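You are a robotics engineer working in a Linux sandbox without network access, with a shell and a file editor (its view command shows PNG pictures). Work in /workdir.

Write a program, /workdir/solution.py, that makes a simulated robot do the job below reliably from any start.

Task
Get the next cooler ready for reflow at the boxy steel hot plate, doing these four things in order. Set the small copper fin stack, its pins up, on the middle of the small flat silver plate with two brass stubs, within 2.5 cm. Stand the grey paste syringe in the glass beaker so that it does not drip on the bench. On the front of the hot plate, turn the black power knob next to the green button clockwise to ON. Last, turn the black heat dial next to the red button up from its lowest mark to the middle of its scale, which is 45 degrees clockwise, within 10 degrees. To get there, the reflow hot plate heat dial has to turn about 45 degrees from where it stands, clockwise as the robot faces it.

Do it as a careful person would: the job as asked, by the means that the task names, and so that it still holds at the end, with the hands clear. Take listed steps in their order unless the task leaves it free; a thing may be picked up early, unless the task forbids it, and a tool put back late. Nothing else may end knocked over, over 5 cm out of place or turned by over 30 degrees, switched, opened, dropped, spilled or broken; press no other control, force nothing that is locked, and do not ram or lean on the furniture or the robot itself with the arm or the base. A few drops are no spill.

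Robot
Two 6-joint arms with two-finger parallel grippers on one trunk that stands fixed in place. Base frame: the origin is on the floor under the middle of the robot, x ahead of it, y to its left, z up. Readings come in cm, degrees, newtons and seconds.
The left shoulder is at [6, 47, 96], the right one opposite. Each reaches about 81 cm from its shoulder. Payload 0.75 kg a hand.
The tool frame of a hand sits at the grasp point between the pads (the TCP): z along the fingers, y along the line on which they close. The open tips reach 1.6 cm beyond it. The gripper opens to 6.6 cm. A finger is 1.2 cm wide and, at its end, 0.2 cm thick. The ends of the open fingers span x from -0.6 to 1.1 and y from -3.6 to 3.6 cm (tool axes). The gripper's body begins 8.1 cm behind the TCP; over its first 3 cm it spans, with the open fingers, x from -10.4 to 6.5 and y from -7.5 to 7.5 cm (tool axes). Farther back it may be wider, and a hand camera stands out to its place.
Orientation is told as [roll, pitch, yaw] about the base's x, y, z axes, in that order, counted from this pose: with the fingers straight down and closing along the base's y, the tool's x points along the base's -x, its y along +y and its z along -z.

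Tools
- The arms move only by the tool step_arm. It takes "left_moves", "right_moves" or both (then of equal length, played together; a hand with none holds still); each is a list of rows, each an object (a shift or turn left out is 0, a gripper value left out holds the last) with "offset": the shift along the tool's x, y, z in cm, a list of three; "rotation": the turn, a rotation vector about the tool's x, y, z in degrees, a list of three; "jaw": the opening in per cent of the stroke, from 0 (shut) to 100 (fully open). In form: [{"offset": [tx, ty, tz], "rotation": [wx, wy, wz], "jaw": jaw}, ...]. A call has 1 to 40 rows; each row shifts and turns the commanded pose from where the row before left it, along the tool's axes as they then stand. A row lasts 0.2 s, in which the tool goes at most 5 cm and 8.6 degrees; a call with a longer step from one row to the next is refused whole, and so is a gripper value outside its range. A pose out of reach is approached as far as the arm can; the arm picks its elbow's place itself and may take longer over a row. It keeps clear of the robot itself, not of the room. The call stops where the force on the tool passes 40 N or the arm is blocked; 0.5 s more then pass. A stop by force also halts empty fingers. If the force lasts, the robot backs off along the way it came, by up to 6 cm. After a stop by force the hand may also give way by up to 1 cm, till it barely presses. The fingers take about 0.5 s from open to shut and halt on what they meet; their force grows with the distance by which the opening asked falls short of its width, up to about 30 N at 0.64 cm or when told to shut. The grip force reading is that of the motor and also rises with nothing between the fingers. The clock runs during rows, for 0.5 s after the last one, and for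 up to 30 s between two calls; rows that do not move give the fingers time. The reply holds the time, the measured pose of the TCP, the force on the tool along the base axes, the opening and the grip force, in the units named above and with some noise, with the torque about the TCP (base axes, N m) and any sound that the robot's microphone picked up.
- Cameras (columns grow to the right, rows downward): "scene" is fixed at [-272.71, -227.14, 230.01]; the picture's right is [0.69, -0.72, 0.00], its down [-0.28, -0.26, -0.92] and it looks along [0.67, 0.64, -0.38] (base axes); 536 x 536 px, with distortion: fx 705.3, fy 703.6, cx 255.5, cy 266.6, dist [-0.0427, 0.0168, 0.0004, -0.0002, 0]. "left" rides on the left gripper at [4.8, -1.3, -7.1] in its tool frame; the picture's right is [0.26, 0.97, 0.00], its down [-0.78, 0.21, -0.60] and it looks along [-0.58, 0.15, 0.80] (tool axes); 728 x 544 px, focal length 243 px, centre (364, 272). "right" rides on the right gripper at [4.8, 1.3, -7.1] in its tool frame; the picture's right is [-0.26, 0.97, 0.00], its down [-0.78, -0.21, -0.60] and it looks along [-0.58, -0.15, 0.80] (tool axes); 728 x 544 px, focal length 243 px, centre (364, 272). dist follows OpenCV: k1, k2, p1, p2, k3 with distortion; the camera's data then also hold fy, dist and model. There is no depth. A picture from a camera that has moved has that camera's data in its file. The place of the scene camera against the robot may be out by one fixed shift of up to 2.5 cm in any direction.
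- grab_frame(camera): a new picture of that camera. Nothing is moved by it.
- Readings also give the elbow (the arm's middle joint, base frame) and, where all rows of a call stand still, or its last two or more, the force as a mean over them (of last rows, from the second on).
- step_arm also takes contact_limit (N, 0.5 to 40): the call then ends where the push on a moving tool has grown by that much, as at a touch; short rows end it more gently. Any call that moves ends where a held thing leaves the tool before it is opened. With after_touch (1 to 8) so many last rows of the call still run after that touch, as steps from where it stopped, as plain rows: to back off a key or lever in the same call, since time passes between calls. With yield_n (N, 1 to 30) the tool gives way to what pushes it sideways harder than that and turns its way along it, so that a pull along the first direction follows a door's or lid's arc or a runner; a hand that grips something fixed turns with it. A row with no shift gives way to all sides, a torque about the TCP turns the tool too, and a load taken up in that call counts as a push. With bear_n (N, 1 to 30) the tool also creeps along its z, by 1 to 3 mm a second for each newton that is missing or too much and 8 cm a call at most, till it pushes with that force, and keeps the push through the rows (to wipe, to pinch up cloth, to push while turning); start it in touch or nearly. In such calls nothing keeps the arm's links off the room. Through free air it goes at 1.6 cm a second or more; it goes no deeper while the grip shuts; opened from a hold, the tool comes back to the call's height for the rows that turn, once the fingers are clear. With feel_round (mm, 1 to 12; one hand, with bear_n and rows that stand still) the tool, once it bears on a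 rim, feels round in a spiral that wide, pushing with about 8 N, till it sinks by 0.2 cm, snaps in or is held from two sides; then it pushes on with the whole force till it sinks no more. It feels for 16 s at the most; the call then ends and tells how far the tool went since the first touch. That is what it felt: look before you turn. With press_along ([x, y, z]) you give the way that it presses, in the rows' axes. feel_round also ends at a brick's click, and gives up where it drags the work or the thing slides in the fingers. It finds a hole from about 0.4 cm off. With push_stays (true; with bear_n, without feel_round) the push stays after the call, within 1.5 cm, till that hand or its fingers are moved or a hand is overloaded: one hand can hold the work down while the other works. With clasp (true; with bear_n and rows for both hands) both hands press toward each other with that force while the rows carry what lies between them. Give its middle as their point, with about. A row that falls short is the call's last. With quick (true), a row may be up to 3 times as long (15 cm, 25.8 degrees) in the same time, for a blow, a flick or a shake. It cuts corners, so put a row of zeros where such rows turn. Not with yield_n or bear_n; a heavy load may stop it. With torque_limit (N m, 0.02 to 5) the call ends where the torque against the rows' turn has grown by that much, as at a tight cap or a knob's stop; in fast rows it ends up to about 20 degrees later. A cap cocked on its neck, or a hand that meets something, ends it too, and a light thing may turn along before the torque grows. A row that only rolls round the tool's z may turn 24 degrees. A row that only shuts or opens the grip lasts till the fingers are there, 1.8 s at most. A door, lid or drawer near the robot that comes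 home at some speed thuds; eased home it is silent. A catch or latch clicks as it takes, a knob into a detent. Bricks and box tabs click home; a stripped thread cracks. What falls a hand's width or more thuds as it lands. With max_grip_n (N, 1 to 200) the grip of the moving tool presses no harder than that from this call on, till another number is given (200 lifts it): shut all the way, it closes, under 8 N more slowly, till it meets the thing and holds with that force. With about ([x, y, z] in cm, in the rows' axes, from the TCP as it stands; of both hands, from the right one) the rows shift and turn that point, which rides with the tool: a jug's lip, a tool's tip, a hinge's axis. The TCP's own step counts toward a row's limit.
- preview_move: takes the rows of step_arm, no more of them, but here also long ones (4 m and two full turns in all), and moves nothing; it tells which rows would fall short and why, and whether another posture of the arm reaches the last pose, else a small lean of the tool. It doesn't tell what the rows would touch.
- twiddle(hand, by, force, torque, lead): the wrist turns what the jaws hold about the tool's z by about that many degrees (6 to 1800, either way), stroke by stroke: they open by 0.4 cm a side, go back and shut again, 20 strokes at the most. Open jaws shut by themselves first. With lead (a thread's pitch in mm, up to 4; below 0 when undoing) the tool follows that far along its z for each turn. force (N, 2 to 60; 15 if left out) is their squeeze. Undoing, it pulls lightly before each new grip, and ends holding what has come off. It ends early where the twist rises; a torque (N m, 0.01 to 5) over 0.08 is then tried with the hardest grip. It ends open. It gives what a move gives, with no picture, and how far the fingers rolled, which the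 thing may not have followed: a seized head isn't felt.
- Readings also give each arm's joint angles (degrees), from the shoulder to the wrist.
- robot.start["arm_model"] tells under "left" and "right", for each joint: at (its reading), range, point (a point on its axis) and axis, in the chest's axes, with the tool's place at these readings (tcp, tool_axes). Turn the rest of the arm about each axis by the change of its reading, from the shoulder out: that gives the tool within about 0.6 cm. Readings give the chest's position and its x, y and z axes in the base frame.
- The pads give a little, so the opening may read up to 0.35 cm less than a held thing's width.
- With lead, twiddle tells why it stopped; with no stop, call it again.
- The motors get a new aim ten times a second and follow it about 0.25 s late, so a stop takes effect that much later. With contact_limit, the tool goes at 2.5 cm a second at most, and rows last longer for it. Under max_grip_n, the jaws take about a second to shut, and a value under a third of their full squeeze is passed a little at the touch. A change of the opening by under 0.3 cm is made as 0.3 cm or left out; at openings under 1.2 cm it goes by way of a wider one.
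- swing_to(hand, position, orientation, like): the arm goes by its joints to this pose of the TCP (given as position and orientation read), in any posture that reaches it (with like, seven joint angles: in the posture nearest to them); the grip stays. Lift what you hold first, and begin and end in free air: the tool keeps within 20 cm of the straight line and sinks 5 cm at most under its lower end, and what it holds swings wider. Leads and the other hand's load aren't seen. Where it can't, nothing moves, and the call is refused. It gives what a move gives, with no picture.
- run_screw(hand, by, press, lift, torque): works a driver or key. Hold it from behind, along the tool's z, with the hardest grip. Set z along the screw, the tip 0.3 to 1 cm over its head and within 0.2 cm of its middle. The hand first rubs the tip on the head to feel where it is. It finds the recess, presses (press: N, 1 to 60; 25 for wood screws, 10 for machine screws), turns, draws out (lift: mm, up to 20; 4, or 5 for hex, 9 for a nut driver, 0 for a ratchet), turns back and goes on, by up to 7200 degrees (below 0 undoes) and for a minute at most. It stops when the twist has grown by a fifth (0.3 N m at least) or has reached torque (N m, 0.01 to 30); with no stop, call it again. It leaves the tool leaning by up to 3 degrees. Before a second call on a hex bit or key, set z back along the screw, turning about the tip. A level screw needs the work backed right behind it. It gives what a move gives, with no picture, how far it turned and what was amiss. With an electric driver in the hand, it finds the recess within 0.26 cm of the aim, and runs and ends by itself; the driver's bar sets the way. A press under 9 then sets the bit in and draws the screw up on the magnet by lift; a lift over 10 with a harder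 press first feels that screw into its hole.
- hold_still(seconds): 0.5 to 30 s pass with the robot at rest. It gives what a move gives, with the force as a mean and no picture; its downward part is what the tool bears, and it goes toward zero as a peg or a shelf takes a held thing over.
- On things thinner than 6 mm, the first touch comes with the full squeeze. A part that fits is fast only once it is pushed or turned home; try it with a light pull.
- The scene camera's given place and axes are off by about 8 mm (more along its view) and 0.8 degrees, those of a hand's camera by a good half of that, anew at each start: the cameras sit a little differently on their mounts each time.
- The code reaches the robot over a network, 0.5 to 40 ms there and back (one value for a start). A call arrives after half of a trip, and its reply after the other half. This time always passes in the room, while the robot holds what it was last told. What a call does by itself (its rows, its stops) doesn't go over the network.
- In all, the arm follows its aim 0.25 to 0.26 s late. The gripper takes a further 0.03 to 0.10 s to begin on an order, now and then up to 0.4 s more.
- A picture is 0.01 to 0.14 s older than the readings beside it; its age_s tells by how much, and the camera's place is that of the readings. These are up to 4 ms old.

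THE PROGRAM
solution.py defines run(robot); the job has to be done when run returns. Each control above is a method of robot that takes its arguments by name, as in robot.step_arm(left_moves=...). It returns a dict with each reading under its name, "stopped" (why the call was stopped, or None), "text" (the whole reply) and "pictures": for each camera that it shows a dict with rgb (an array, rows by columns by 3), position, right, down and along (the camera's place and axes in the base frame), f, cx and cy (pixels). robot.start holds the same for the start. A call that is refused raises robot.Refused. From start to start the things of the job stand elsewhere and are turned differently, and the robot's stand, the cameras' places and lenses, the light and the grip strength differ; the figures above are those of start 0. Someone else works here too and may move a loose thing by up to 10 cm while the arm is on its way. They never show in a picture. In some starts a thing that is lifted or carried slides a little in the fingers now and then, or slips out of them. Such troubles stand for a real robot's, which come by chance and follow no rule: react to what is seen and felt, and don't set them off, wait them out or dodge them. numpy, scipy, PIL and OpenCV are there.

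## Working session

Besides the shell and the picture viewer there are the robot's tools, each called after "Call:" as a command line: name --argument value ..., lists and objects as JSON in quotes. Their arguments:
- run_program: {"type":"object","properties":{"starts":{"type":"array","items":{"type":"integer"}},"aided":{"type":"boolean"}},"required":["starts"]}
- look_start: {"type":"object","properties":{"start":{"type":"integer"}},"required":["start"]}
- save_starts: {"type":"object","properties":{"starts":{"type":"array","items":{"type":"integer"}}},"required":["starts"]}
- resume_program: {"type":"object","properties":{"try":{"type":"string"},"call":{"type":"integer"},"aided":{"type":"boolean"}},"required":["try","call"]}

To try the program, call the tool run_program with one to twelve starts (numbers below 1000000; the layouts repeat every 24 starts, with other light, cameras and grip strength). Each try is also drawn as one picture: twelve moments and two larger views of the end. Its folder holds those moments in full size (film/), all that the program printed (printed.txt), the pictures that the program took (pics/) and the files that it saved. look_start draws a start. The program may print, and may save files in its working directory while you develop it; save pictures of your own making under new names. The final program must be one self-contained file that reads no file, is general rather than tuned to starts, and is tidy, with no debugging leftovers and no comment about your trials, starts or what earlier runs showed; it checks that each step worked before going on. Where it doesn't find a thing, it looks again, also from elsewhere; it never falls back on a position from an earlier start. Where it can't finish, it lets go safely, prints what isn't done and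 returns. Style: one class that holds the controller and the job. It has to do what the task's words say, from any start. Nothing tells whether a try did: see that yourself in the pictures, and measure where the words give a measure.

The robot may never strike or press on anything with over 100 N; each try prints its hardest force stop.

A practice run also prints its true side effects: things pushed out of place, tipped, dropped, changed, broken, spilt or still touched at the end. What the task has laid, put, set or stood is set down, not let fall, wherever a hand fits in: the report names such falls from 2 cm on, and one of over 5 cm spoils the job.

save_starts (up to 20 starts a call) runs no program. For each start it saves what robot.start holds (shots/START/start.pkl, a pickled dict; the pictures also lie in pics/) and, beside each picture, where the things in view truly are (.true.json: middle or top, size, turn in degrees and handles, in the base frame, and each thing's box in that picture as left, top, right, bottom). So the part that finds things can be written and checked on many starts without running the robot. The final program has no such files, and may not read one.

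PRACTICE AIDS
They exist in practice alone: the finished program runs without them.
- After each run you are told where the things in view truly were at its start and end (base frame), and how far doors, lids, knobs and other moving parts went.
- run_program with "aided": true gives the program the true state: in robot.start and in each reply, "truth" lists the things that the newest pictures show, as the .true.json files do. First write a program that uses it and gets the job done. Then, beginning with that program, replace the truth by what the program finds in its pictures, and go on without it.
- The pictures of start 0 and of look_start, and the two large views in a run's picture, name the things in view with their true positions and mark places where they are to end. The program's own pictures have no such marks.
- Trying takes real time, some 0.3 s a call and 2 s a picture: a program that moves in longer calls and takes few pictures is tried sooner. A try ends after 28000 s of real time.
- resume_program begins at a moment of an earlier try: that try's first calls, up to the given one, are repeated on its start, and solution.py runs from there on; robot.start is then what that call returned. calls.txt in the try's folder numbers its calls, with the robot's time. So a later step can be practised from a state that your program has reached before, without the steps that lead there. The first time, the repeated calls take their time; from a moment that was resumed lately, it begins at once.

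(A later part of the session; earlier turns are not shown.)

```bash
cd /workdir && cat src/e_move.py
```

```text
    # Clearance

    def distance(self, points, ignore=()):
        """How far points in the bench frame are from the nearest obstacle."""
        boxes = [*FIXTURES, (inv(self.bench) @ TRUNK[0], TRUNK[1])]
        boxes += [(shift(*(pivot + [-1.35, 0.0, -1.7])), (1.35, 1.7, 1.7))
                  for name, pivot in KNOBS.items() if name not in ignore]
        boxes += [(self.pose(name), half) for name, half in BULK.items() if name in self.places and name not in ignore]
        gaps = [box_distance(points, pose, half) for pose, half in boxes]
        if "bench" not in ignore:
            gaps.append(points[..., Z] - (0.0 if BEAKER in self.places else RIM_HEIGHT))
        if BEAKER in self.places and BEAKER not in ignore:
            aside = norm(points[..., :2] - self.places[BEAKER][:2], axis=-1) - RIM
            above = points[..., Z] - RIM_HEIGHT
            gaps.append(np.hypot(excess(aside), excess(above)) - excess(-np.maximum(aside, above)) - 0.5)
        if self.flange is not None and BEAKER not in ignore:
            gaps.append(norm((points - self.flange) * [1.0, 1.0, 1.6], axis=-1) - 1.7)
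        return np.min(gaps, axis=0) - self.slack

    def clearance(self, hand, joints, width=STROKE, load=None, ignore=()):
        """The least gap of arm, hand and load at each set of joint readings, less what their place is in doubt."""
        wrist, tool = (inv(self.bench) @ frame for frame in links(hand, joints + self.errors[hand][:6]))
        skin = np.vstack(fingers(FINGER_SKIN, width) + [BODY] + ([] if load is None else [load]))
        gaps = self.distance(carry(tool, skin), ignore) - np.clip(-0.1 * skin[:, Z], 0.0, 0.8)
        forearm, neck = carry(wrist, grid([0], [0], np.arange(-30, 1, 3))), carry(tool, grid([0], [0], [-17, -14]))
        arm = np.concatenate([forearm, neck], axis=-2)
        return np.minimum(gaps.min(axis=-1), self.distance(arm, ignore).min(axis=-1) - 5.0)

    def rate(self, hand, poses, width=STROKE, load=None, ignore=(), wanted=1.5):
        """A cost for each pose that grows near the joints' limits and near obstacles, and is infinite beyond."""
        joints = self.aim_for(hand, poses)
        room = joint_room(joints)
        cost = np.full(room.shape, np.inf)
        reached = np.flatnonzero(room > 0)
        for start in range(0, len(reached), 40):
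            some = reached[start:start + 40]
            gap = self.clearance(hand, joints[some], width, load, ignore)
            tightness = excess(1 - gap / wanted) ** 2 + excess(1 - room[some] / 20) ** 2
            cost[some] = np.where(gap > 0, 3 * tightness, np.inf)
        return cost

    # Moving

    def step(self, hand, rows):
        self.reading.update(self.robot.step_arm(**{f"{hand}_moves": rows}))
        stopped = self.reading["stopped"]
        if self.held[hand] is not None and (self.width(hand) < BARREL or "left the tool" in str(stopped)):
            raise Slip
        if stopped:
            print(f"At {self.reading['clock']:.0f} s a move was {stopped}.")
        return not stopped

    def wind(self, hand):
        """How far the shoulder's command is ahead of its reading, by the torque that shows in the force."""
        wrist = links(hand, self.joints(hand))[0][:3, 3] - SHOULDER[hand]
        axis = np.cross([0.0, 0.0, 1.0], wrist) / norm(wrist[:2])
        torque = np.cross(wrist, self.reading[f"{hand}_ft_force"]) @ axis
        return -SHOULDER_GIVE * torque - SAG * radius(hand, self.joints(hand))

    def drive(self, hand, path, pace, press=0.0):
        """Takes the arm through a list of joint readings, bearing down with some force; False if it was stopped.

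        Friction holds the shoulder until its command leads by enough, so that lead is added to the rows.
        """
        def leads(joints):
            return SHOULDER_LEAD + (LEAD_PER_CM + SHOULDER_GIVE * press) * radius(hand, joints)

        start, shoulder = self.joints(hand), np.eye(6)[1]
        lead = min(self.wind(hand), leads(start)[1]) if press else np.clip(self.wind(hand), *leads(start))
        aims = [start + lead * shoulder]
        for change, joints in zip(np.diff([start, *path], axis=0)[:, 1], path):
            up, down = leads(joints)
            lead = np.clip(lead + 4.0 * change * (down - up), up, down)
            probe = hops(hand, np.linspace(aims[-1], joints + lead * shoulder, 9))
            count = int(8 * max(norm(probe[:, :3], axis=1).max(), norm(probe[:, 3:], axis=1).max() / 2.2) / pace) + 1
            aims += list(np.linspace(aims[-1], joints + lead * shoulder, count + 1)[1:])
        rows = [row(hop) for hop in hops(hand, np.array(aims))]
        through = all(self.step(hand, rows[i:i + 40]) for i in range(0, len(rows), 40))
        self.strain[hand] = (self.strain[hand] + path[-1] - self.joints(hand)) * through
        return through

    def nudge(self, hand, pose):
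        """One short move to a pose. Where the shoulder would hardly turn, the finer joints stand in for it."""
        goal = self.follow(hand, [pose])[0]
        change = goal[1] - self.joints(hand)[1]
        if abs(change) < 0.5:
            effect = np.array([unscrew(hop) for hop in inv(pose) @ self.tool(hand, goal + np.eye(6))]).T
            effect[3:] *= 0.05
            stand_ins = np.linalg.lstsq(np.delete(effect, 1, axis=1), effect[:, 1] * change, rcond=None)[0]
            goal = goal + np.insert(stand_ins, 1, -change)
        return self.drive(hand, [goal], 1.2)

    def miss(self, hand, pose):
        error = unscrew(inv(pose) @ self.tool(hand))
        return max(norm(error[:3]), norm(error[3:]) / 10)

    def settle(self, hand, pose, within=0.2, tries=5):
        """Corrects the tool's pose till it reads right; False if it does not get there."""
        for _ in range(tries):
            if self.miss(hand, pose) < within or not self.nudge(hand, pose):
                break
        return self.miss(hand, pose) < within

    def relax(self, hand):
        """Takes back the part of the command that the tool could not follow."""
        hop = unscrew(inv(self.tool(hand, self.joints(hand) + self.strain[hand])) @ self.tool(hand))
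        count = min(int(max(norm(hop[:3]), norm(hop[3:]) / 2) / 1.5) + 1, 40)
        self.step(hand, [row(hop / count)] * count)
        self.strain[hand] = np.zeros(6)

    def slide(self, hand, pose, stride=1.2):
        """Moves the tool straight to a pose in corrected strides. If something holds it back, it gives up gently."""
        start = self.tool(hand)
        way = unscrew(inv(start) @ pose)
        count = int(max(norm(way[:3]), norm(way[3:]) / 5) / stride) + 1
        for index in range(1, count + 1):
            self.strain[hand] = np.zeros(6)
            waypoint = start @ screw(way * index / count)
            if not (self.nudge(hand, waypoint) and self.settle(hand, waypoint, 0.55, 2)):
                self.relax(hand)
                return False
        return True

    def reach_in(self, hand, pose, jaw):
        """Sets the jaws and advances along the fingers to a pose; False if it does not get there."""
        self.grip(hand, jaw)
        if self.slide(hand, pose @ shift(z=-1.0)):
            self.settle(hand, pose @ shift(z=-1.0))
            self.settle(hand, pose, tries=2)
        return self.miss(hand, pose) < 0.75

    def withdraw(self, hand, rise=0.0):
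        self.slide(hand, shift(z=rise) @ self.tool(hand) @ shift(z=-RUN_UP), 2.0)
        self.grip(hand, STROKE)

    def route(self, hand, goal):
        """The best way from here to some joint readings, by way of a point over either end if need be."""
        def detours(joints):
            pose = self.tool(hand, joints)
            options = [self.aim_for(hand, shift(-back, 0.0, rise) @ pose) for back, rise in ((0, 3), (0, 8), (5, 1.5))]
            options += [joints - [0, lean, bend, 0, 0, 0] for lean, bend in ((7, -3), (15, -8), (28, -18))]
            return [[]] + [[tuple(option)] for option in options if joint_room(option) > -3]

        @cache
        def leg(first, last):
            joints = np.linspace(first, last, int(abs(np.subtract(last, first)).max() / 3) + 4)
            return self.clearance(hand, joints, self.width(hand), load), self.tool(hand, joints)[:, :3, 3]

        def cost(path):
            gaps, places = (np.concatenate(values) for values in zip(*map(leg, path, path[1:])))
            run = np.cumsum(np.r_[0, norm(np.diff(places, axis=0), axis=1)])
            needed = np.minimum(gaps[0] + 0.3 * run, gaps[-1] + 0.3 * (run[-1] - run))
            short = excess(np.minimum(needed, 3.0 if load is None else 1.8) - gaps).max()
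            hazard = 0.0 if load is None else places[:, Z].max() + excess(FRONT + 10.0 - places[:, X].min())
            self.last_short = short
            return run[-1] + 60 * short + 2 * len(path) + 2 * hazard

        start, load = self.joints(hand), self.held[hand]
        if load is not None and self.taken[0] == SYRINGE:
            load = np.vstack([load, load + DROOP * np.outer(abs(load[:, X]), [0.0, 0.0, 1.0])])
        paths = [[tuple(start), *first, *last, tuple(goal)] for first, last in product(detours(start), detours(goal))]
        self.last_route = cost(min(paths, key=cost))
        return list(np.array(min(paths, key=cost)[1:]))

    def travel(self, hand, pose):
        """Takes the tool to a pose through free air, after sending the other arm out of the way."""
        self.park(OTHER[hand])
        self.go(hand, self.aim_for(hand, pose))

    def go(self, hand, goal):
        for _ in range(3):
            if self.drive(hand, self.route(hand, goal), 3.2 if self.held[hand] is None else 1.6):
                return
        raise Trouble(f"the {hand} arm is blocked")

    def park(self, hand):
        if abs(self.joints(hand) - HOME[hand]).max() > 6:
            self.go(hand, HOME[hand])

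    def grip(self, hand, width):
        self.step(hand, [{"jaw": 100.0 * min(width / STROKE, 1.0)}, {}])

    # Looking

    def glance(self, hand):
        self.step(hand, [{}])
        return self.snap(hand)

    def get_bearings(self):
        """Finds the hot plate, and calibrates both arms on it."""
        for hand in SIDE:
            self.drive(hand, [HOME[hand]], 3.2)
        for azimuth, hand in product((20.0, -10.0, 50.0), SIDE):
            side = SIDE[hand]
            self.drive(hand, [joints_for(hand, shift(30.0, 24.0 * side, 116.0) @ pointing(-azimuth * side, 40.0))], 3.2)
            found = self.find_buttons(self.glance(hand))
            if found:
                self.stand[:3] = found[1]
                break
        else:
            raise Trouble("the hot plate is nowhere to be seen")
        azimuth, tilt, roll, away = grid(np.arange(-60, 61, 10), (22, 36, 50), (-30, 0, 30), (24, 30, 36)).T
        poses = shift(-2.0, 0.0, 3.0) @ pointing(azimuth, tilt, roll) @ shift(z=-away)
        for hand in (hand, OTHER[hand]):
            options = np.flatnonzero(self.rate(hand, poses) < 1.0)
            if len(options) < 15:
                continue
            self.hands.append(hand)
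            joints = self.aim_for(hand, poses[options])
            chosen = [norm(joints - joints.mean(axis=0), axis=1).argmin()]
            for _ in range(4):
                differences = norm((joints[:, None] - joints[chosen]) * [2, 2, 1, 1, 1, 0.5], axis=2)
                chosen.append(differences.min(axis=1).argmax())
            for index in chosen[:1] + sorted(chosen[1:], key=lambda index: joints[index, 5]):
                self.travel(hand, poses[options[index]])
                self.glance(hand)
        self.calibrate()
        self.slack = 0.0

    def in_sight(self, hand, poses, points):
        """The share of some points that a hand's camera sees from each pose."""
        return sample(self.free_pixels(hand), self.project(hand, poses @ self.lens(hand), points)).mean(axis=1)

    def likeness(self, hand, poses, views, scale):
        """A cost for each pose that puts a hand's camera near where it was in earlier views."""
        eyes = (poses @ self.lens(hand))[:, :3, 3]
        return sum(4 * np.exp(-norm(eyes - self.camera(view)[:3, 3], axis=1) / scale) for view in views)

    def swing(self, hand, poses, start=None):
        """The largest turn of a joint on the way to each pose, from some pose or from the present one."""
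        joints = self.joints(hand) if start is None else self.aim_for(hand, start)
        return abs(self.aim_for(hand, poses) - joints).max(axis=1)

    def vantage(self, points, away, tilt, unlike):
        """A hand and a pose from which it sees some points from about that far, unlike some earlier views."""
        azimuth, tilts, aside, spare = grid(range(-105, 106, 15), range(0, 61, 15), (-0.05, 0.2), (0, 5, 11, 20)).T
        back = away + spare
        poses = shift(*points.mean(axis=0)) @ pointing(azimuth, tilts) @ shift(aside * back, 0.0, -back)
        askew = np.degrees(np.arccos(np.minimum(poses[:, :3, Z] @ pointing(0.0, tilt)[:3, Z], 1.0)))
        options = []
        for hand in self.hands:
            cost = self.rate(hand, poses, self.width(hand), self.held[hand], wanted=4.0) + askew / 25 + spare / 6
            cost += self.likeness(hand, poses, unlike, 10.0) + self.swing(hand, poses) / 60
            cost -= 15 * self.in_sight(hand, poses, points)
            options.append((cost.min(), hand, poses[cost.argmin()]))
        cost, hand, pose = min(options, key=lambda option: option[0])
        if not np.isfinite(cost):
            raise Trouble("no camera can be brought to look there")
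        return hand, pose

    def look(self, points, away, unlike, tilt=10.0):
        hand, pose = self.vantage(points, away, tilt, unlike)
        self.travel(hand, pose)
        return self.observe(hand)

    def observe(self, hand):
        view = self.glance(hand)
        self.align([view], (5, 2))
        return view

    def survey(self, unlike=()):
        """Views of the whole bench in front of the hot plate."""
        views = []
        for y in (-20.0, 0.0, 20.0):
            area = grid(np.arange(FRONT + 2, -1, 3), y + np.arange(-12, 13, 3), [1.0])
            views.append(self.look(area, 27.0, [*unlike, *views]))
        return views

    def note(self, name, views, within=13.0):
        """Updates the place of a thing from some views; False if they do not show it near its last place."""
        place = self.find(name, views, within)
        if place is None:
            return False
        if name in self.places:
            place[2] = self.places[name][2] + wrap(place[2] - self.places[name][2], THINGS[name].period)
        self.places[name] = place
        return True

    def search(self, name):
        """Finds a thing anew: near its last place first, then all over the bench, from ever other points."""
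        views = []
        if name in self.places:
            self.sought.add(name)
            area = grid(*(self.places[name][:2, None] + np.arange(-9, 10, 3)), [THINGS[name].level])
            for away in (22.0, 26.0, 30.0):
                views.append(self.look(area, away, views))
                if len(views) > 1 and self.note(name, views, 16.0):
                    return
        for _ in range(2):
            views += self.survey(views)
            if self.note(name, views[-3:], np.inf) or self.note(name, views, np.inf):
                return
        raise Trouble(f"the {name} cannot be found")
```

```bash
cd /workdir && cat tmp/routes.py; cat src/g_syringe.py; cat src/f_stack.py
```

```text
exec(open('/workdir/off.py').read())
import re
for d in sorted(glob.glob('runs/02[2-9]*/pics.pkl'))+sorted(glob.glob('runs/037*/pics.pkl')):
    run=d.split('/')[1];log=open(f'runs/{run}/log.txt').read()
    plans=[(int(a),h,int(i)) for a,h,i in re.findall(r'^(\d+) ## plan syringe (\w+) (\d+)',log,re.M)]
    holds=[int(a) for a in re.findall(r'^(\d+) (?:## )?hold ',log,re.M)]
    if not holds: continue
    n0,h,idx=[p for p in plans if p[0]<holds[0]][-1]
    j,V=load(run,[holds[0]]);j.places=dict(V[holds[0]].places);j.places.pop(SYRINGE,None)
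    qs={int(a):np.array(b.split(),float) for a,b in re.findall(rf'^(\d+) {h} \d+ p .*? q \[([^]]*)\].*inhand',log,re.M) if n0<int(a)<holds[0]}
    rs=[int(a) for a in re.findall(r'^(\d+) (?:## )?route',log,re.M) if int(a) in qs];out=[]
    j.reading[h+'_grip_width']=1.7;j.held[h]=carry(inv(GRASPS[SYRINGE].poses[idx]),THINGS[SYRINGE].skin);j.taken=(SYRINGE,h,idx)
    real=j.held[h]+.35*np.outer(abs(j.held[h][:,0]),[0,0,1])
    for r,e in zip(rs,[*rs[1:],holds[0]]):
        a=qs[r];b=qs[max(n for n in qs if n<=e)];j.joints=lambda h:a
        for DROOP in(0,.35):
            p=[a,*j.route(h,b)];Q=np.vstack([np.linspace(x,y,25) for x,y in zip(p,p[1:])]);T=j.tool(h,Q)
            out.append('%d z%.0f g%.1f%s'%(len(p)-1,T[:,2,3].max(),j.distance(carry(T,real),('bench',)).min(),' |' if DROOP else ' >'))
    print(run,*out)

    # The syringe

    def insertions(self, hand, hold):
        """Ways to lower the syringe into the beaker, nozzle first: the tool's poses over and in it, and the costs."""
        lean, height = np.meshgrid((-12.0, -4.0, 4.0, 11.0, 17.0, 22.0), np.arange(0.7, 4.0, 0.2), indexing="ij")
        standing = turn(Y, 90 + lean) @ turn(X, 180.0) @ shift(-SYRINGE_END) @ hold
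        lowered = shift(-0.62 * (RIM_HEIGHT - height) * np.tan(np.radians(lean)), 0.0, height) @ standing
        wall = np.vstack([disc(Z, RIM_HEIGHT - below, RIM, count=60) for below in (0.0, 1.0)])
        gap = finger_distance(carry(inv(lowered), wall), RELEASE_JAW).min(axis=-1)
        fit = np.where(gap > 0.4, (height / 1.4) ** 2 + 8 * excess(0.8 - gap) + (lean / 30) ** 2, np.inf)
        best = np.arange(len(fit)), fit.argmin(axis=1)
        beaker = lying(*self.places[BEAKER][:2], np.arange(-135, 136, 15))[:, None]
        over = (beaker @ shift(z=RIM_HEIGHT + 2.2) @ standing[best]).reshape(-1, 4, 4)
        inside = (beaker @ lowered[best]).reshape(-1, 4, 4)
        cost = self.rate(hand, inside, RELEASE_JAW, ignore=(BEAKER, SYRINGE)) + np.tile(fit[best], len(beaker))
        good = np.isfinite(cost)
        cost[good] += self.rate(hand, over[good], 2 * BARREL, ignore=(SYRINGE,)) / 2
        cost[good] += self.rate(hand, inside[good] @ shift(z=-RUN_UP), ignore=(BEAKER, SYRINGE)) / 2
        return over, inside, cost

    def syringe_plan(self):
        grasps, count = GRASPS[SYRINGE], len(SYRINGE_LEANS)
        finishes = [[self.insertions(hand, hold)[2].min() if fit else np.inf
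                     for hold, fit in zip(grasps.holds[::count], grasps.near_flange[::count])] for hand in self.hands]
        finishes = np.repeat(finishes, count, axis=1)
        if is_upright(self.pose(SYRINGE)):
            x, y, _ = (self.pose(SYRINGE) @ shift(z=BARREL))[:3, 3]
            places = np.array([upright(x, y, azimuth) for azimuth in range(0, 360, 20)])
            costs = self.take_costs(SYRINGE, lying(*places.T)) + np.minimum(finishes, 10.0)[:, None]
            self.places[SYRINGE] = places[costs.min(axis=(0, 2)).argmin()]
        takes = self.take_costs(SYRINGE, self.pose(SYRINGE)[None])[:, 0]
        if (plan := self.carry_plan(SYRINGE, takes, finishes, 7.0)) is None:
            raise Trouble("the syringe cannot be brought to the beaker")
        return plan

    def insertion(self, hand, hold):
        """The best of these ways from the arm's present posture."""
        over, inside, cost = self.insertions(hand, hold)
        cost += self.swing(hand, over) / 60
        return over[cost.argmin()], inside[cost.argmin()], cost.min()

    def hover(self, hand, hold):
        """Brings the syringe over the beaker, even if it slides in the fingers; gives the pose down in it, or None."""
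        for _ in range(3):
            over, inside, cost = self.insertion(hand, hold)
            if not np.isfinite(cost):
                break
            self.travel(hand, over)
            self.settle(hand, over, 0.3)
            self.glance(hand)
            find_hold = self.hold_by_barrel if hold[X, X] > 0 else self.hold_by_flange
            if (hold := find_hold(hand, self.views[-2:], hold)) is None:
                return inside
            self.held[hand] = carry(inv(hold) @ shift(z=-BARREL), THINGS[SYRINGE].skin)
        return None

    def insert(self, hand, hold):
        """Lowers the held syringe into the beaker and lets go; False, still holding it, if it does not go in."""
        if not self.recheck(BEAKER, hand, lambda: self.insertion(hand, hold)[0]):
            return False
        if (inside := self.hover(hand, hold)) is None:
            return False
        over = self.tool(hand)
        if not self.slide(hand, inside) and self.miss(hand, inside) > 2.5:
            self.slide(hand, over)
            return False
        self.held[hand] = None
        self.grip(hand, RELEASE_JAW)
        self.withdraw(hand, 2.0)
        return True

    def carry_syringe(self, hand, index, spot):
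        """Takes the syringe to a spot, or else to the beaker; True if it was let go in there."""
        if not self.take(SYRINGE, hand, index):
            return False
        if spot is None and self.insert(hand, GRASPS[SYRINGE].holds[index]):
            return True
        self.put_down(spot)
        if spot is None:
            self.search(BEAKER)
        return False

    def look_at_beaker(self, away, unlike=()):
        return self.look(carry(self.pose(BEAKER), disc(Z, RIM_HEIGHT, RIM + 2.0)), away, unlike)

    def syringe_stands(self):
        """Looks at the beaker from several sides and tells whether the syringe stands in it."""
        views = []
        for _ in range(2):
            self.flange = np.r_[self.places[BEAKER][:2], FLANGE_HEIGHT]
            for _ in range(2):
                views.append(self.look_at_beaker(14.0, views))
            if not self.note(BEAKER, views[-2:]):
                self.search(BEAKER)
            self.flange = self.find_flange(views[-2:])
            if self.flange is not None:
                return True
        return False

    def stand_syringe(self):
        self.locate(BEAKER, self.look_at_beaker(18.0))
        for _ in range(7):
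            plan = self.syringe_plan()
            try:
                if not self.carry_syringe(*plan):
                    continue
            except Slip:
                self.lose(SYRINGE, plan[0])
            if self.syringe_stands():
                self.places.pop(SYRINGE, None)
                return
            self.search(SYRINGE)
        raise Trouble("the syringe does not come to stand in the beaker")

    # Handling

    def pose(self, name):
        return lying(*self.places[name])

    def locate(self, name, view):
        """Checks the place of a thing in a view; False if it has changed. A large change calls for more views."""
        before = self.places[name].copy()
        found = self.note(name, [view])
        moved, turned = norm((self.places[name] - before)[:2]), abs(self.places[name][2] - before[2])
        if not found or moved > 2.5 or turned > 20.0:
            self.places[name] = before
            self.search(name)
            return False
        return moved < 1.0 and turned < 8.0

    def approach(self, name, hand, grasp):
        """Brings the open hand up to a thing and looks again; False if the thing is no longer where it was."""
        self.travel(hand, self.pose(name) @ grasp @ shift(z=-RUN_UP))
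        view = self.observe(hand)
        return is_upright(self.pose(name)) or self.locate(name, view)

    def take(self, name, hand, index):
        """Picks a thing up with one of its grasps; False if it had been moved or the fingers missed it."""
        thing, grasp = THINGS[name], GRASPS[name].poses[index]
        if not self.approach(name, hand, grasp):
            return False
        pick = self.pose(name) @ grasp
        if self.reach_in(hand, pick, thing.jaw):
            self.grip(hand, 0.0)
            if abs(self.width(hand) - thing.width) < 0.45:
                self.held[hand], self.taken = carry(inv(grasp), thing.skin), (name, hand, index)
                del self.places[name]
                self.lift(hand, pick)
                return True
            self.grip(hand, thing.jaw)
        self.withdraw(hand)
        self.locate(name, self.observe(hand))
        return False

    def lift(self, hand, pose):
        """Raises a load; what lies partly under the hot plate's front is first drawn out."""
        backs = np.arange(0.0, 5.0, 0.75)
        columns = shift(-backs[:, None], 0.0, np.linspace(1.0, 3.5, 4)) @ pose
        gaps = self.distance(carry(columns, self.held[hand]), ("bench",)).min(axis=(1, 2))
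        back = backs[np.argmax(np.minimum(gaps, 0.7) - 0.05 * backs)]
        if back:
            self.slide(hand, shift(-back, 0.0, 0.5) @ pose)
        self.slide(hand, shift(-back, 0.0, 3.5) @ pose)

    def lose(self, name, hand):
        """Notes about where a thing has slipped from a hand, and takes the hand away from it."""
        print(f"The {name} has slipped from the {hand} hand.")
        x, y, _ = carry(self.tool(hand), self.held[hand]).mean(axis=0)
        self.held[hand], self.places[name] = None, np.r_[x, y, np.zeros(4)]
        self.grip(hand, max(self.width(hand) + 1.0, RELEASE_JAW))
        self.withdraw(hand, 2.0)

    def peek(self, name, hand, pose, unlike):
        """A view of a thing past the load, from near the way to a pose. The load stays low and well over the bench."""
        steps, tilts = np.arange(-15, 16, 3), np.linspace(-1.0, 1.0, 7) * THINGS[self.taken[0]].sway
        x, y, z, yaw, tilt = grid(steps, steps, (0.0, 2.0, 4.5), (-30, 0, 30), tilts).T
        poses = shift(x, y, z) @ about(pose[:3, 3], turn(Z, yaw)) @ pose @ turn(Y, tilt)
        loads = carry(poses, self.held[hand].mean(axis=0, keepdims=True))[:, 0]
        corners = carry(self.pose(name), THINGS[name].parts[0].points)
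        outline = np.vstack([(corners + np.roll(corners, skip, axis=0)) / 2 for skip in range(3)])
        sight = (poses @ self.lens(hand))[:, :3, 3] - outline.mean(axis=0)
        cost = (6 - 5 * self.in_sight(hand, poses, outline)) ** 2 + self.likeness(hand, poses, unlike, 6.0)
        cost += excess(43 - arc(sight[:, Z], norm(sight[:, :2], axis=1))) / 4 + excess(16.0 - norm(sight, axis=1)) / 2
        cost += excess(FRONT + 10.0 - loads[:, X]) / 1.5 + excess(loads[:, Z] - 6.0) / 5 + abs(tilt) / 40
        for end in (self.tool(hand), pose):
            cost += norm((poses - end)[:, :3, 3], axis=1) / 10 + self.swing(hand, poses, end) / 80
        some = np.argsort(cost)[:2400]
        cost = cost[some] + self.rate(hand, poses[some], self.width(hand), self.held[hand])
        if np.isfinite(cost.min()):
            self.travel(hand, poses[some[cost.argmin()]])
        return self.observe(hand)

    def recheck(self, name, hand, goal):
        """Makes sure of the place of the thing that a load is to go to; goal() gives the tool's pose over it.

        False calls for a search with empty hands. After one, that place stands unless a view shows otherwise.
        """
        views = []
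        for _ in range(3):
            before = self.places[name].copy()
            views.append(self.peek(name, hand, goal(), views))
            if self.note(name, views[-2:]) and norm((self.places[name] - before)[:2]) < 1.2:
                return True
        return name in self.sought

    def put_down(self, goal=None):
        """Lowers the held thing till it bears at a goal, or else on a free spot, lets go, and looks at it."""
        name, hand, index = self.taken
        goal, grasp = self.free_spot() if goal is None else goal, GRASPS[name].poses[index]
        self.travel(hand, shift(z=2.5) @ goal @ grasp)
        if self.slide(hand, shift(z=0.9) @ goal @ grasp):
            self.settle(hand, shift(z=0.9) @ goal @ grasp, 0.3)
            self.slide(hand, shift(z=-0.4) @ goal @ grasp)
        self.relax(hand)
        left = self.tool(hand) @ inv(grasp)
        self.held[hand], self.places[name] = None, np.r_[left[:2, 3], arc(left[Y, X], left[X, X]), goal[Z, 3], 0.0, 0.0]
        self.grip(hand, THINGS[name].jaw)
        self.withdraw(hand)
        view = self.observe(hand)
        if goal[Z, 3] > 0:
            self.locate(PLATE, view)
        self.locate(name, view)

    # Choosing grasps

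    def grasp_costs(self, name, hand, poses, some=slice(None)):
        """What it costs a hand to take or leave a thing at each of some poses with each of some grasps."""
        tools = (poses[:, None] @ GRASPS[name].poses[some]).reshape(-1, 4, 4)
        jaw, beneath = THINGS[name].jaw, (name, PLATE) if poses[0, Z, 3] > 0.3 else (name,)
        cost = self.rate(hand, tools, jaw, ignore=(name,) if is_upright(poses[0]) else (*beneath, "bench"))
        good = np.isfinite(cost)
        cost[good] += self.rate(hand, tools[good] @ shift(z=-RUN_UP), ignore=(name,)) / 2
        cost[good] += self.rate(hand, shift(z=3.5) @ tools[good], jaw, ignore=beneath) / 2
        return cost.reshape(len(poses), -1) + GRASPS[name].costs[some]

    def gap(self, name, poses):
        """How far a thing would stand from other things and from the bench's rim at each pose."""
        points = carry(poses, THINGS[name].skin)
        return np.minimum(self.distance(points, (name, "bench")), points[..., X] - FRONT - 1.0).min(axis=-1)

    def free_spots(self, name, near):
        """Poses on the bench where a thing may be laid, and what each costs for being tight or far from a pose."""
        spots = lying(*grid(np.arange(-23, -8, 3.5), np.arange(-14, 19, 4), np.arange(0, 360, 30)).T)
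        gaps = self.gap(name, spots)
        costs = norm(spots[:, :3, 3] - near[:3, 3], axis=1) / 20 + 2 * excess(2.4 - gaps)
        return spots[gaps > 1.2], costs[gaps > 1.2]

    def free_spot(self):
        """The best free spot for the held thing."""
        name, hand, index = self.taken
        spots, costs = self.free_spots(name, self.tool(hand))
        costs = costs + self.grasp_costs(name, hand, spots, [index])[:, 0]
        if not np.isfinite(costs).any():
            raise Trouble(f"there is no room for the {name}")
        return spots[costs.argmin()]

    def take_costs(self, name, poses, some=slice(None)):
        """These costs for all hands."""
        return np.array([self.grasp_costs(name, hand, poses, some) for hand in self.hands])

    def carry_plan(self, name, takes, finishes, fair):
        """Chooses a hand and a grasp from what each costs now and at the goal, or gives None.

        Where none is fair at both ends, the way may lead over free spots on which the thing is gripped anew;
        the first of them is then given too.
        """
        onward, own = finishes, GRASPS[name].costs
        spots, detours = self.free_spots(name, self.pose(name))
        if (takes + finishes).min() > fair and len(spots):
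            some = np.union1d(np.argsort(takes)[:, :10], np.argsort(finishes + own)[:, :20])
            anew = np.full((len(self.hands), len(spots), len(own)), np.inf)
            anew[..., some] = self.take_costs(name, spots, some)
            for _ in range(3):
                relays = anew - own + ((anew + onward[:, None]).min(axis=(0, 2)) + detours + 3.0)[:, None]
                onward = np.minimum(finishes, relays.min(axis=1))
        best = which, index = np.unravel_index((takes + onward).argmin(), takes.shape)
        self.last_cost = (takes + onward)[best]
        if not np.isfinite(takes[best] + onward[best]):
            return None
        spot = spots[relays[which, :, index].argmin()] if onward[best] < finishes[best] else None
        return self.hands[which], index, spot

    # The fin stack

    def plate_costs(self, hand):
        """Poses of the stack on the plate, and what each costs with each grasp, more if askew or off the middle."""
        x, y, yaw = self.places[PLATE][:3]
        twist, back = grid(np.arange(0, 360, 15), (0.0, 0.8)).T
        goals = lying(x - back, y, yaw + twist, PLATE_HEIGHT)
        flaws = 1.5 * abs(np.sin(np.radians(twist))) + 2.0 * back
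        return goals, self.grasp_costs(STACK, hand, goals) + flaws[:, None]

    def plate_goal(self, hand, index):
        goals, costs = self.plate_costs(hand)
        return goals[costs[:, index].argmin()] if np.isfinite(costs[:, index].min()) else self.free_spot()

    def pulls(self, finishes):
        """The best few shifts of the stack over the bench to where it can be gripped, each with its cost."""
        here = self.pose(STACK)
        heading, length = grid(np.arange(0, 360, 22.5), (3.0, 5.0, 7.0, 9.5, 12.0)).T
        ways = turn(Z, heading)[:, :3, X].T * length
        gaps = np.array([self.gap(STACK, shift(*share * ways) @ here) for share in np.linspace(0.0, 1.0, 5)])
        costs = length / 6 + 8 * excess(np.minimum(gaps[0] + 0.3, 1.5) - gaps[1:].min(axis=0)) + excess(2.0 - gaps[-1])
        for twist in (-12.0, 0.0, 12.0):
            takes = self.take_costs(STACK, shift(*ways) @ here @ turn(Z, twist))
            costs += np.minimum(takes.min(axis=(0, 2)), 6.0) * (0.5 if twist else 1.5)
            costs += np.minimum((takes + finishes[:, None]).min(axis=(0, 2)), 10.0) / 10
        return [(shift(*ways[:, index]), costs[index]) for index in np.argsort(costs)[:8]]

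    def drag_plan(self, finishes):
        """The hand, the pose with its shut fingertips on the fins, and the shift that brings the stack within reach."""
        azimuth, tilt, roll, along = grid(range(-75, 76, 15), (20, 32, 44, 56), range(-60, 61, 30), (-2, 0, 2)).T
        turns = pointing(azimuth, tilt, roll)
        tips = carry(turns, np.vstack(fingers(FINGER, 0.0)))
        lowest = tips[np.arange(len(tips)), tips[..., Z].argmin(axis=1)]
        touches = shift(*((self.pose(STACK) @ shift(along, 0.0, STACK_HEIGHT))[:, :3, 3] - lowest).T) @ turns
        pulls, best = self.pulls(finishes), (np.inf, None)
        for hand in self.hands:
            rate = partial(self.rate, hand, width=0.0, ignore=(STACK,), wanted=2.5)
            first = rate(touches) + (tilt / 50) ** 2 + (roll / 90) ** 2 + abs(along) / 2
            some = np.argsort(first)[:40]
            for pull, cost in pulls:
                totals = first[some] + cost + rate(pull @ touches[some])
                if totals.min() < best[0]:
                    best = totals.min(), (hand, touches[some[totals.argmin()]], pull)
        if best[1] is None:
            raise Trouble("the fin stack is out of reach")
        return best[1]

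    def drag_stack(self, hand, touch, pull):
        """Draws the stack to where it can be gripped, with the shut fingertips pressed on its fins."""
        grasp = inv(self.pose(STACK)) @ touch
        if not self.approach(STACK, hand, grasp):
            return
        touch = self.pose(STACK) @ grasp
        self.grip(hand, 0.0)
        if self.slide(hand, shift(z=0.6) @ touch):
            self.drive(hand, self.follow(hand, [touch]), 0.6, press=7.0)
            start, count = self.tool(hand), int(norm(pull[:3, 3]) / 2.0) + 1
            for index in range(1, count + 1):
                waypoint = shift(*pull[:3, 3] * index / count) @ start
                through = self.drive(hand, self.follow(hand, [waypoint]), 0.6, press=7.0)
                if not through or self.miss(hand, waypoint) > 1.8:
                    break
            self.places[STACK][:2] += (self.tool(hand) - start)[:2, 3]
        self.drive(hand, self.follow(hand, [shift(z=2.0) @ self.tool(hand)]), 1.2)
        self.withdraw(hand)
        self.locate(STACK, self.observe(hand))

    def carry_stack(self, hand, index, spot):
        """Takes the stack and sets it down on a spot, or else on the plate."""
        grasp = GRASPS[STACK].poses[index]
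        if not self.take(STACK, hand, index):
            return
        if spot is not None:
            self.put_down(spot)
        elif self.recheck(PLATE, hand, lambda: shift(z=2.5) @ self.plate_goal(hand, index) @ grasp):
            self.put_down(self.plate_goal(hand, index))
        else:
            self.put_down()
            self.search(PLATE)

    def set_stack(self):
        for _ in range(10):
            takes = self.take_costs(STACK, self.pose(STACK)[None])[:, 0]
            finishes = np.array([self.plate_costs(hand)[1].min(axis=0) for hand in self.hands])
            if not np.isfinite(finishes).any():
                raise Trouble("the cold plate is out of reach")
            if takes.min() > 4.0 or (plan := self.carry_plan(STACK, takes, finishes, 5.0)) is None:
                self.drag_stack(*self.drag_plan(finishes))
                continue
            try:
                self.carry_stack(*plan)
            except Slip:
                self.lose(STACK, plan[0])
                self.search(STACK)
                continue
            if norm((self.places[STACK] - self.places[PLATE])[:2]) < 1.7:
                return
        raise Trouble("the fin stack does not come to rest on the plate")
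```

```bash
cd /workdir && sed 's/for DROOP in(0,.35):/for DROOP in(0,.2,.35):/; s/if DROOP else/if DROOP>.3 else/' tmp/routes.py > tmp/routes2.py && timeout 500 python3 tmp/routes2.py
```

```text
022_start23 3 z28 g0.6 > 3 z28 g0.6 > 3 z28 g0.6 |
022_start26 3 z22 g0.5 > 3 z29 g0.5 > 3 z25 g0.8 |
022_start27 3 z24 g0.6 > 3 z22 g1.1 > 3 z22 g1.1 |
022_start29 3 z26 g0.5 > 3 z26 g0.5 > 3 z26 g0.5 |
022_start34 3 z22 g-0.4 > 2 z29 g0.5 > 3 z29 g0.5 |
022_start35 3 z26 g-0.5 > 3 z27 g0.7 > 3 z27 g0.7 |
022_start36 2 z28 g0.6 > 2 z28 g0.6 > 3 z28 g0.6 |
022_start37 3 z22 g-0.4 > 3 z27 g0.9 > 3 z27 g0.9 |
023_start38 3 z24 g-0.6 > 3 z29 g1.2 > 3 z29 g1.2 |
023_start40 3 z24 g-0.1 > 3 z22 g0.5 > 3 z26 g0.5 |
023_start41 3 z29 g-2.3 > 3 z22 g-0.0 > 3 z22 g-0.0 |
023_start44 3 z23 g0.1 > 3 z23 g0.7 > 3 z23 g0.7 |
023_start46 3 z22 g1.0 > 3 z22 g1.0 > 3 z22 g1.0 |
024_start27 3 z29 g0.6 > 3 z29 g0.6 > 3 z29 g0.6 |
024_start30 3 z29 g1.1 > 3 z29 g1.1 > 3 z31 g1.1 |
024_start33 2 z22 g1.2 > 2 z22 g1.2 > 3 z22 g1.2 |
024_start36 3 z22 g-0.3 > 2 z29 g0.5 > 3 z29 g0.5 |
024_start39 3 z25 g-0.4 > 3 z29 g0.6 > 3 z29 g0.6 |
024_start42 3 z23 g-0.1 > 2 z28 g0.8 > 3 z28 g0.8 |
024_start45 3 z22 g1.1 > 3 z22 g1.1 > 3 z22 g1.1 |
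024_start51 3 z29 g0.0 > 3 z29 g0.0 > 3 z29 g0.0 |
025_start24 3 z22 g-0.2 > 3 z29 g0.7 > 3 z29 g1.0 |
025_start47 3 z28 g0.6 > 3 z28 g0.6 > 3 z28 g0.6 |
025_start48 3 z24 g-0.3 > 3 z29 g1.4 > 3 z29 g1.5 |
025_start49 3 z22 g-1.1 > 3 z22 g-1.1 > 3 z22 g-1.1 |
025_start50 3 z22 g0.5 > 3 z24 g0.8 > 3 z25 g0.8 |
025_start52 2 z21 g0.2 > 3 z21 g0.2 > 3 z23 g0.2 |
025_start53 3 z24 g0.5 > 3 z24 g0.5 > 3 z24 g0.5 |
025_start54 3 z24 g-0.3 > 3 z29 g1.2 > 3 z29 g1.2 |
029_start76 3 z22 g1.0 > 3 z22 g1.0 > 3 z22 g1.0 |
029_start77 3 z24 g0.4 > 3 z24 g0.4 > 3 z24 g0.4 |
029_start82 3 z22 g-0.6 > 3 z29 g0.6 > 3 z29 g0.6 |
029_start90 2 z29 g-0.3 > 3 z29 g0.9 > 3 z29 g0.9 |
029_start94 2 z22 g0.5 > 3 z22 g0.5 > 3 z22 g0.5 |
029_start95 3 z28 g0.5 > 3 z28 g0.5 > 3 z28 g0.5 |
037_start137 3 z23 g-0.4 > 3 z28 g0.9 > 3 z28 g0.9 |
```

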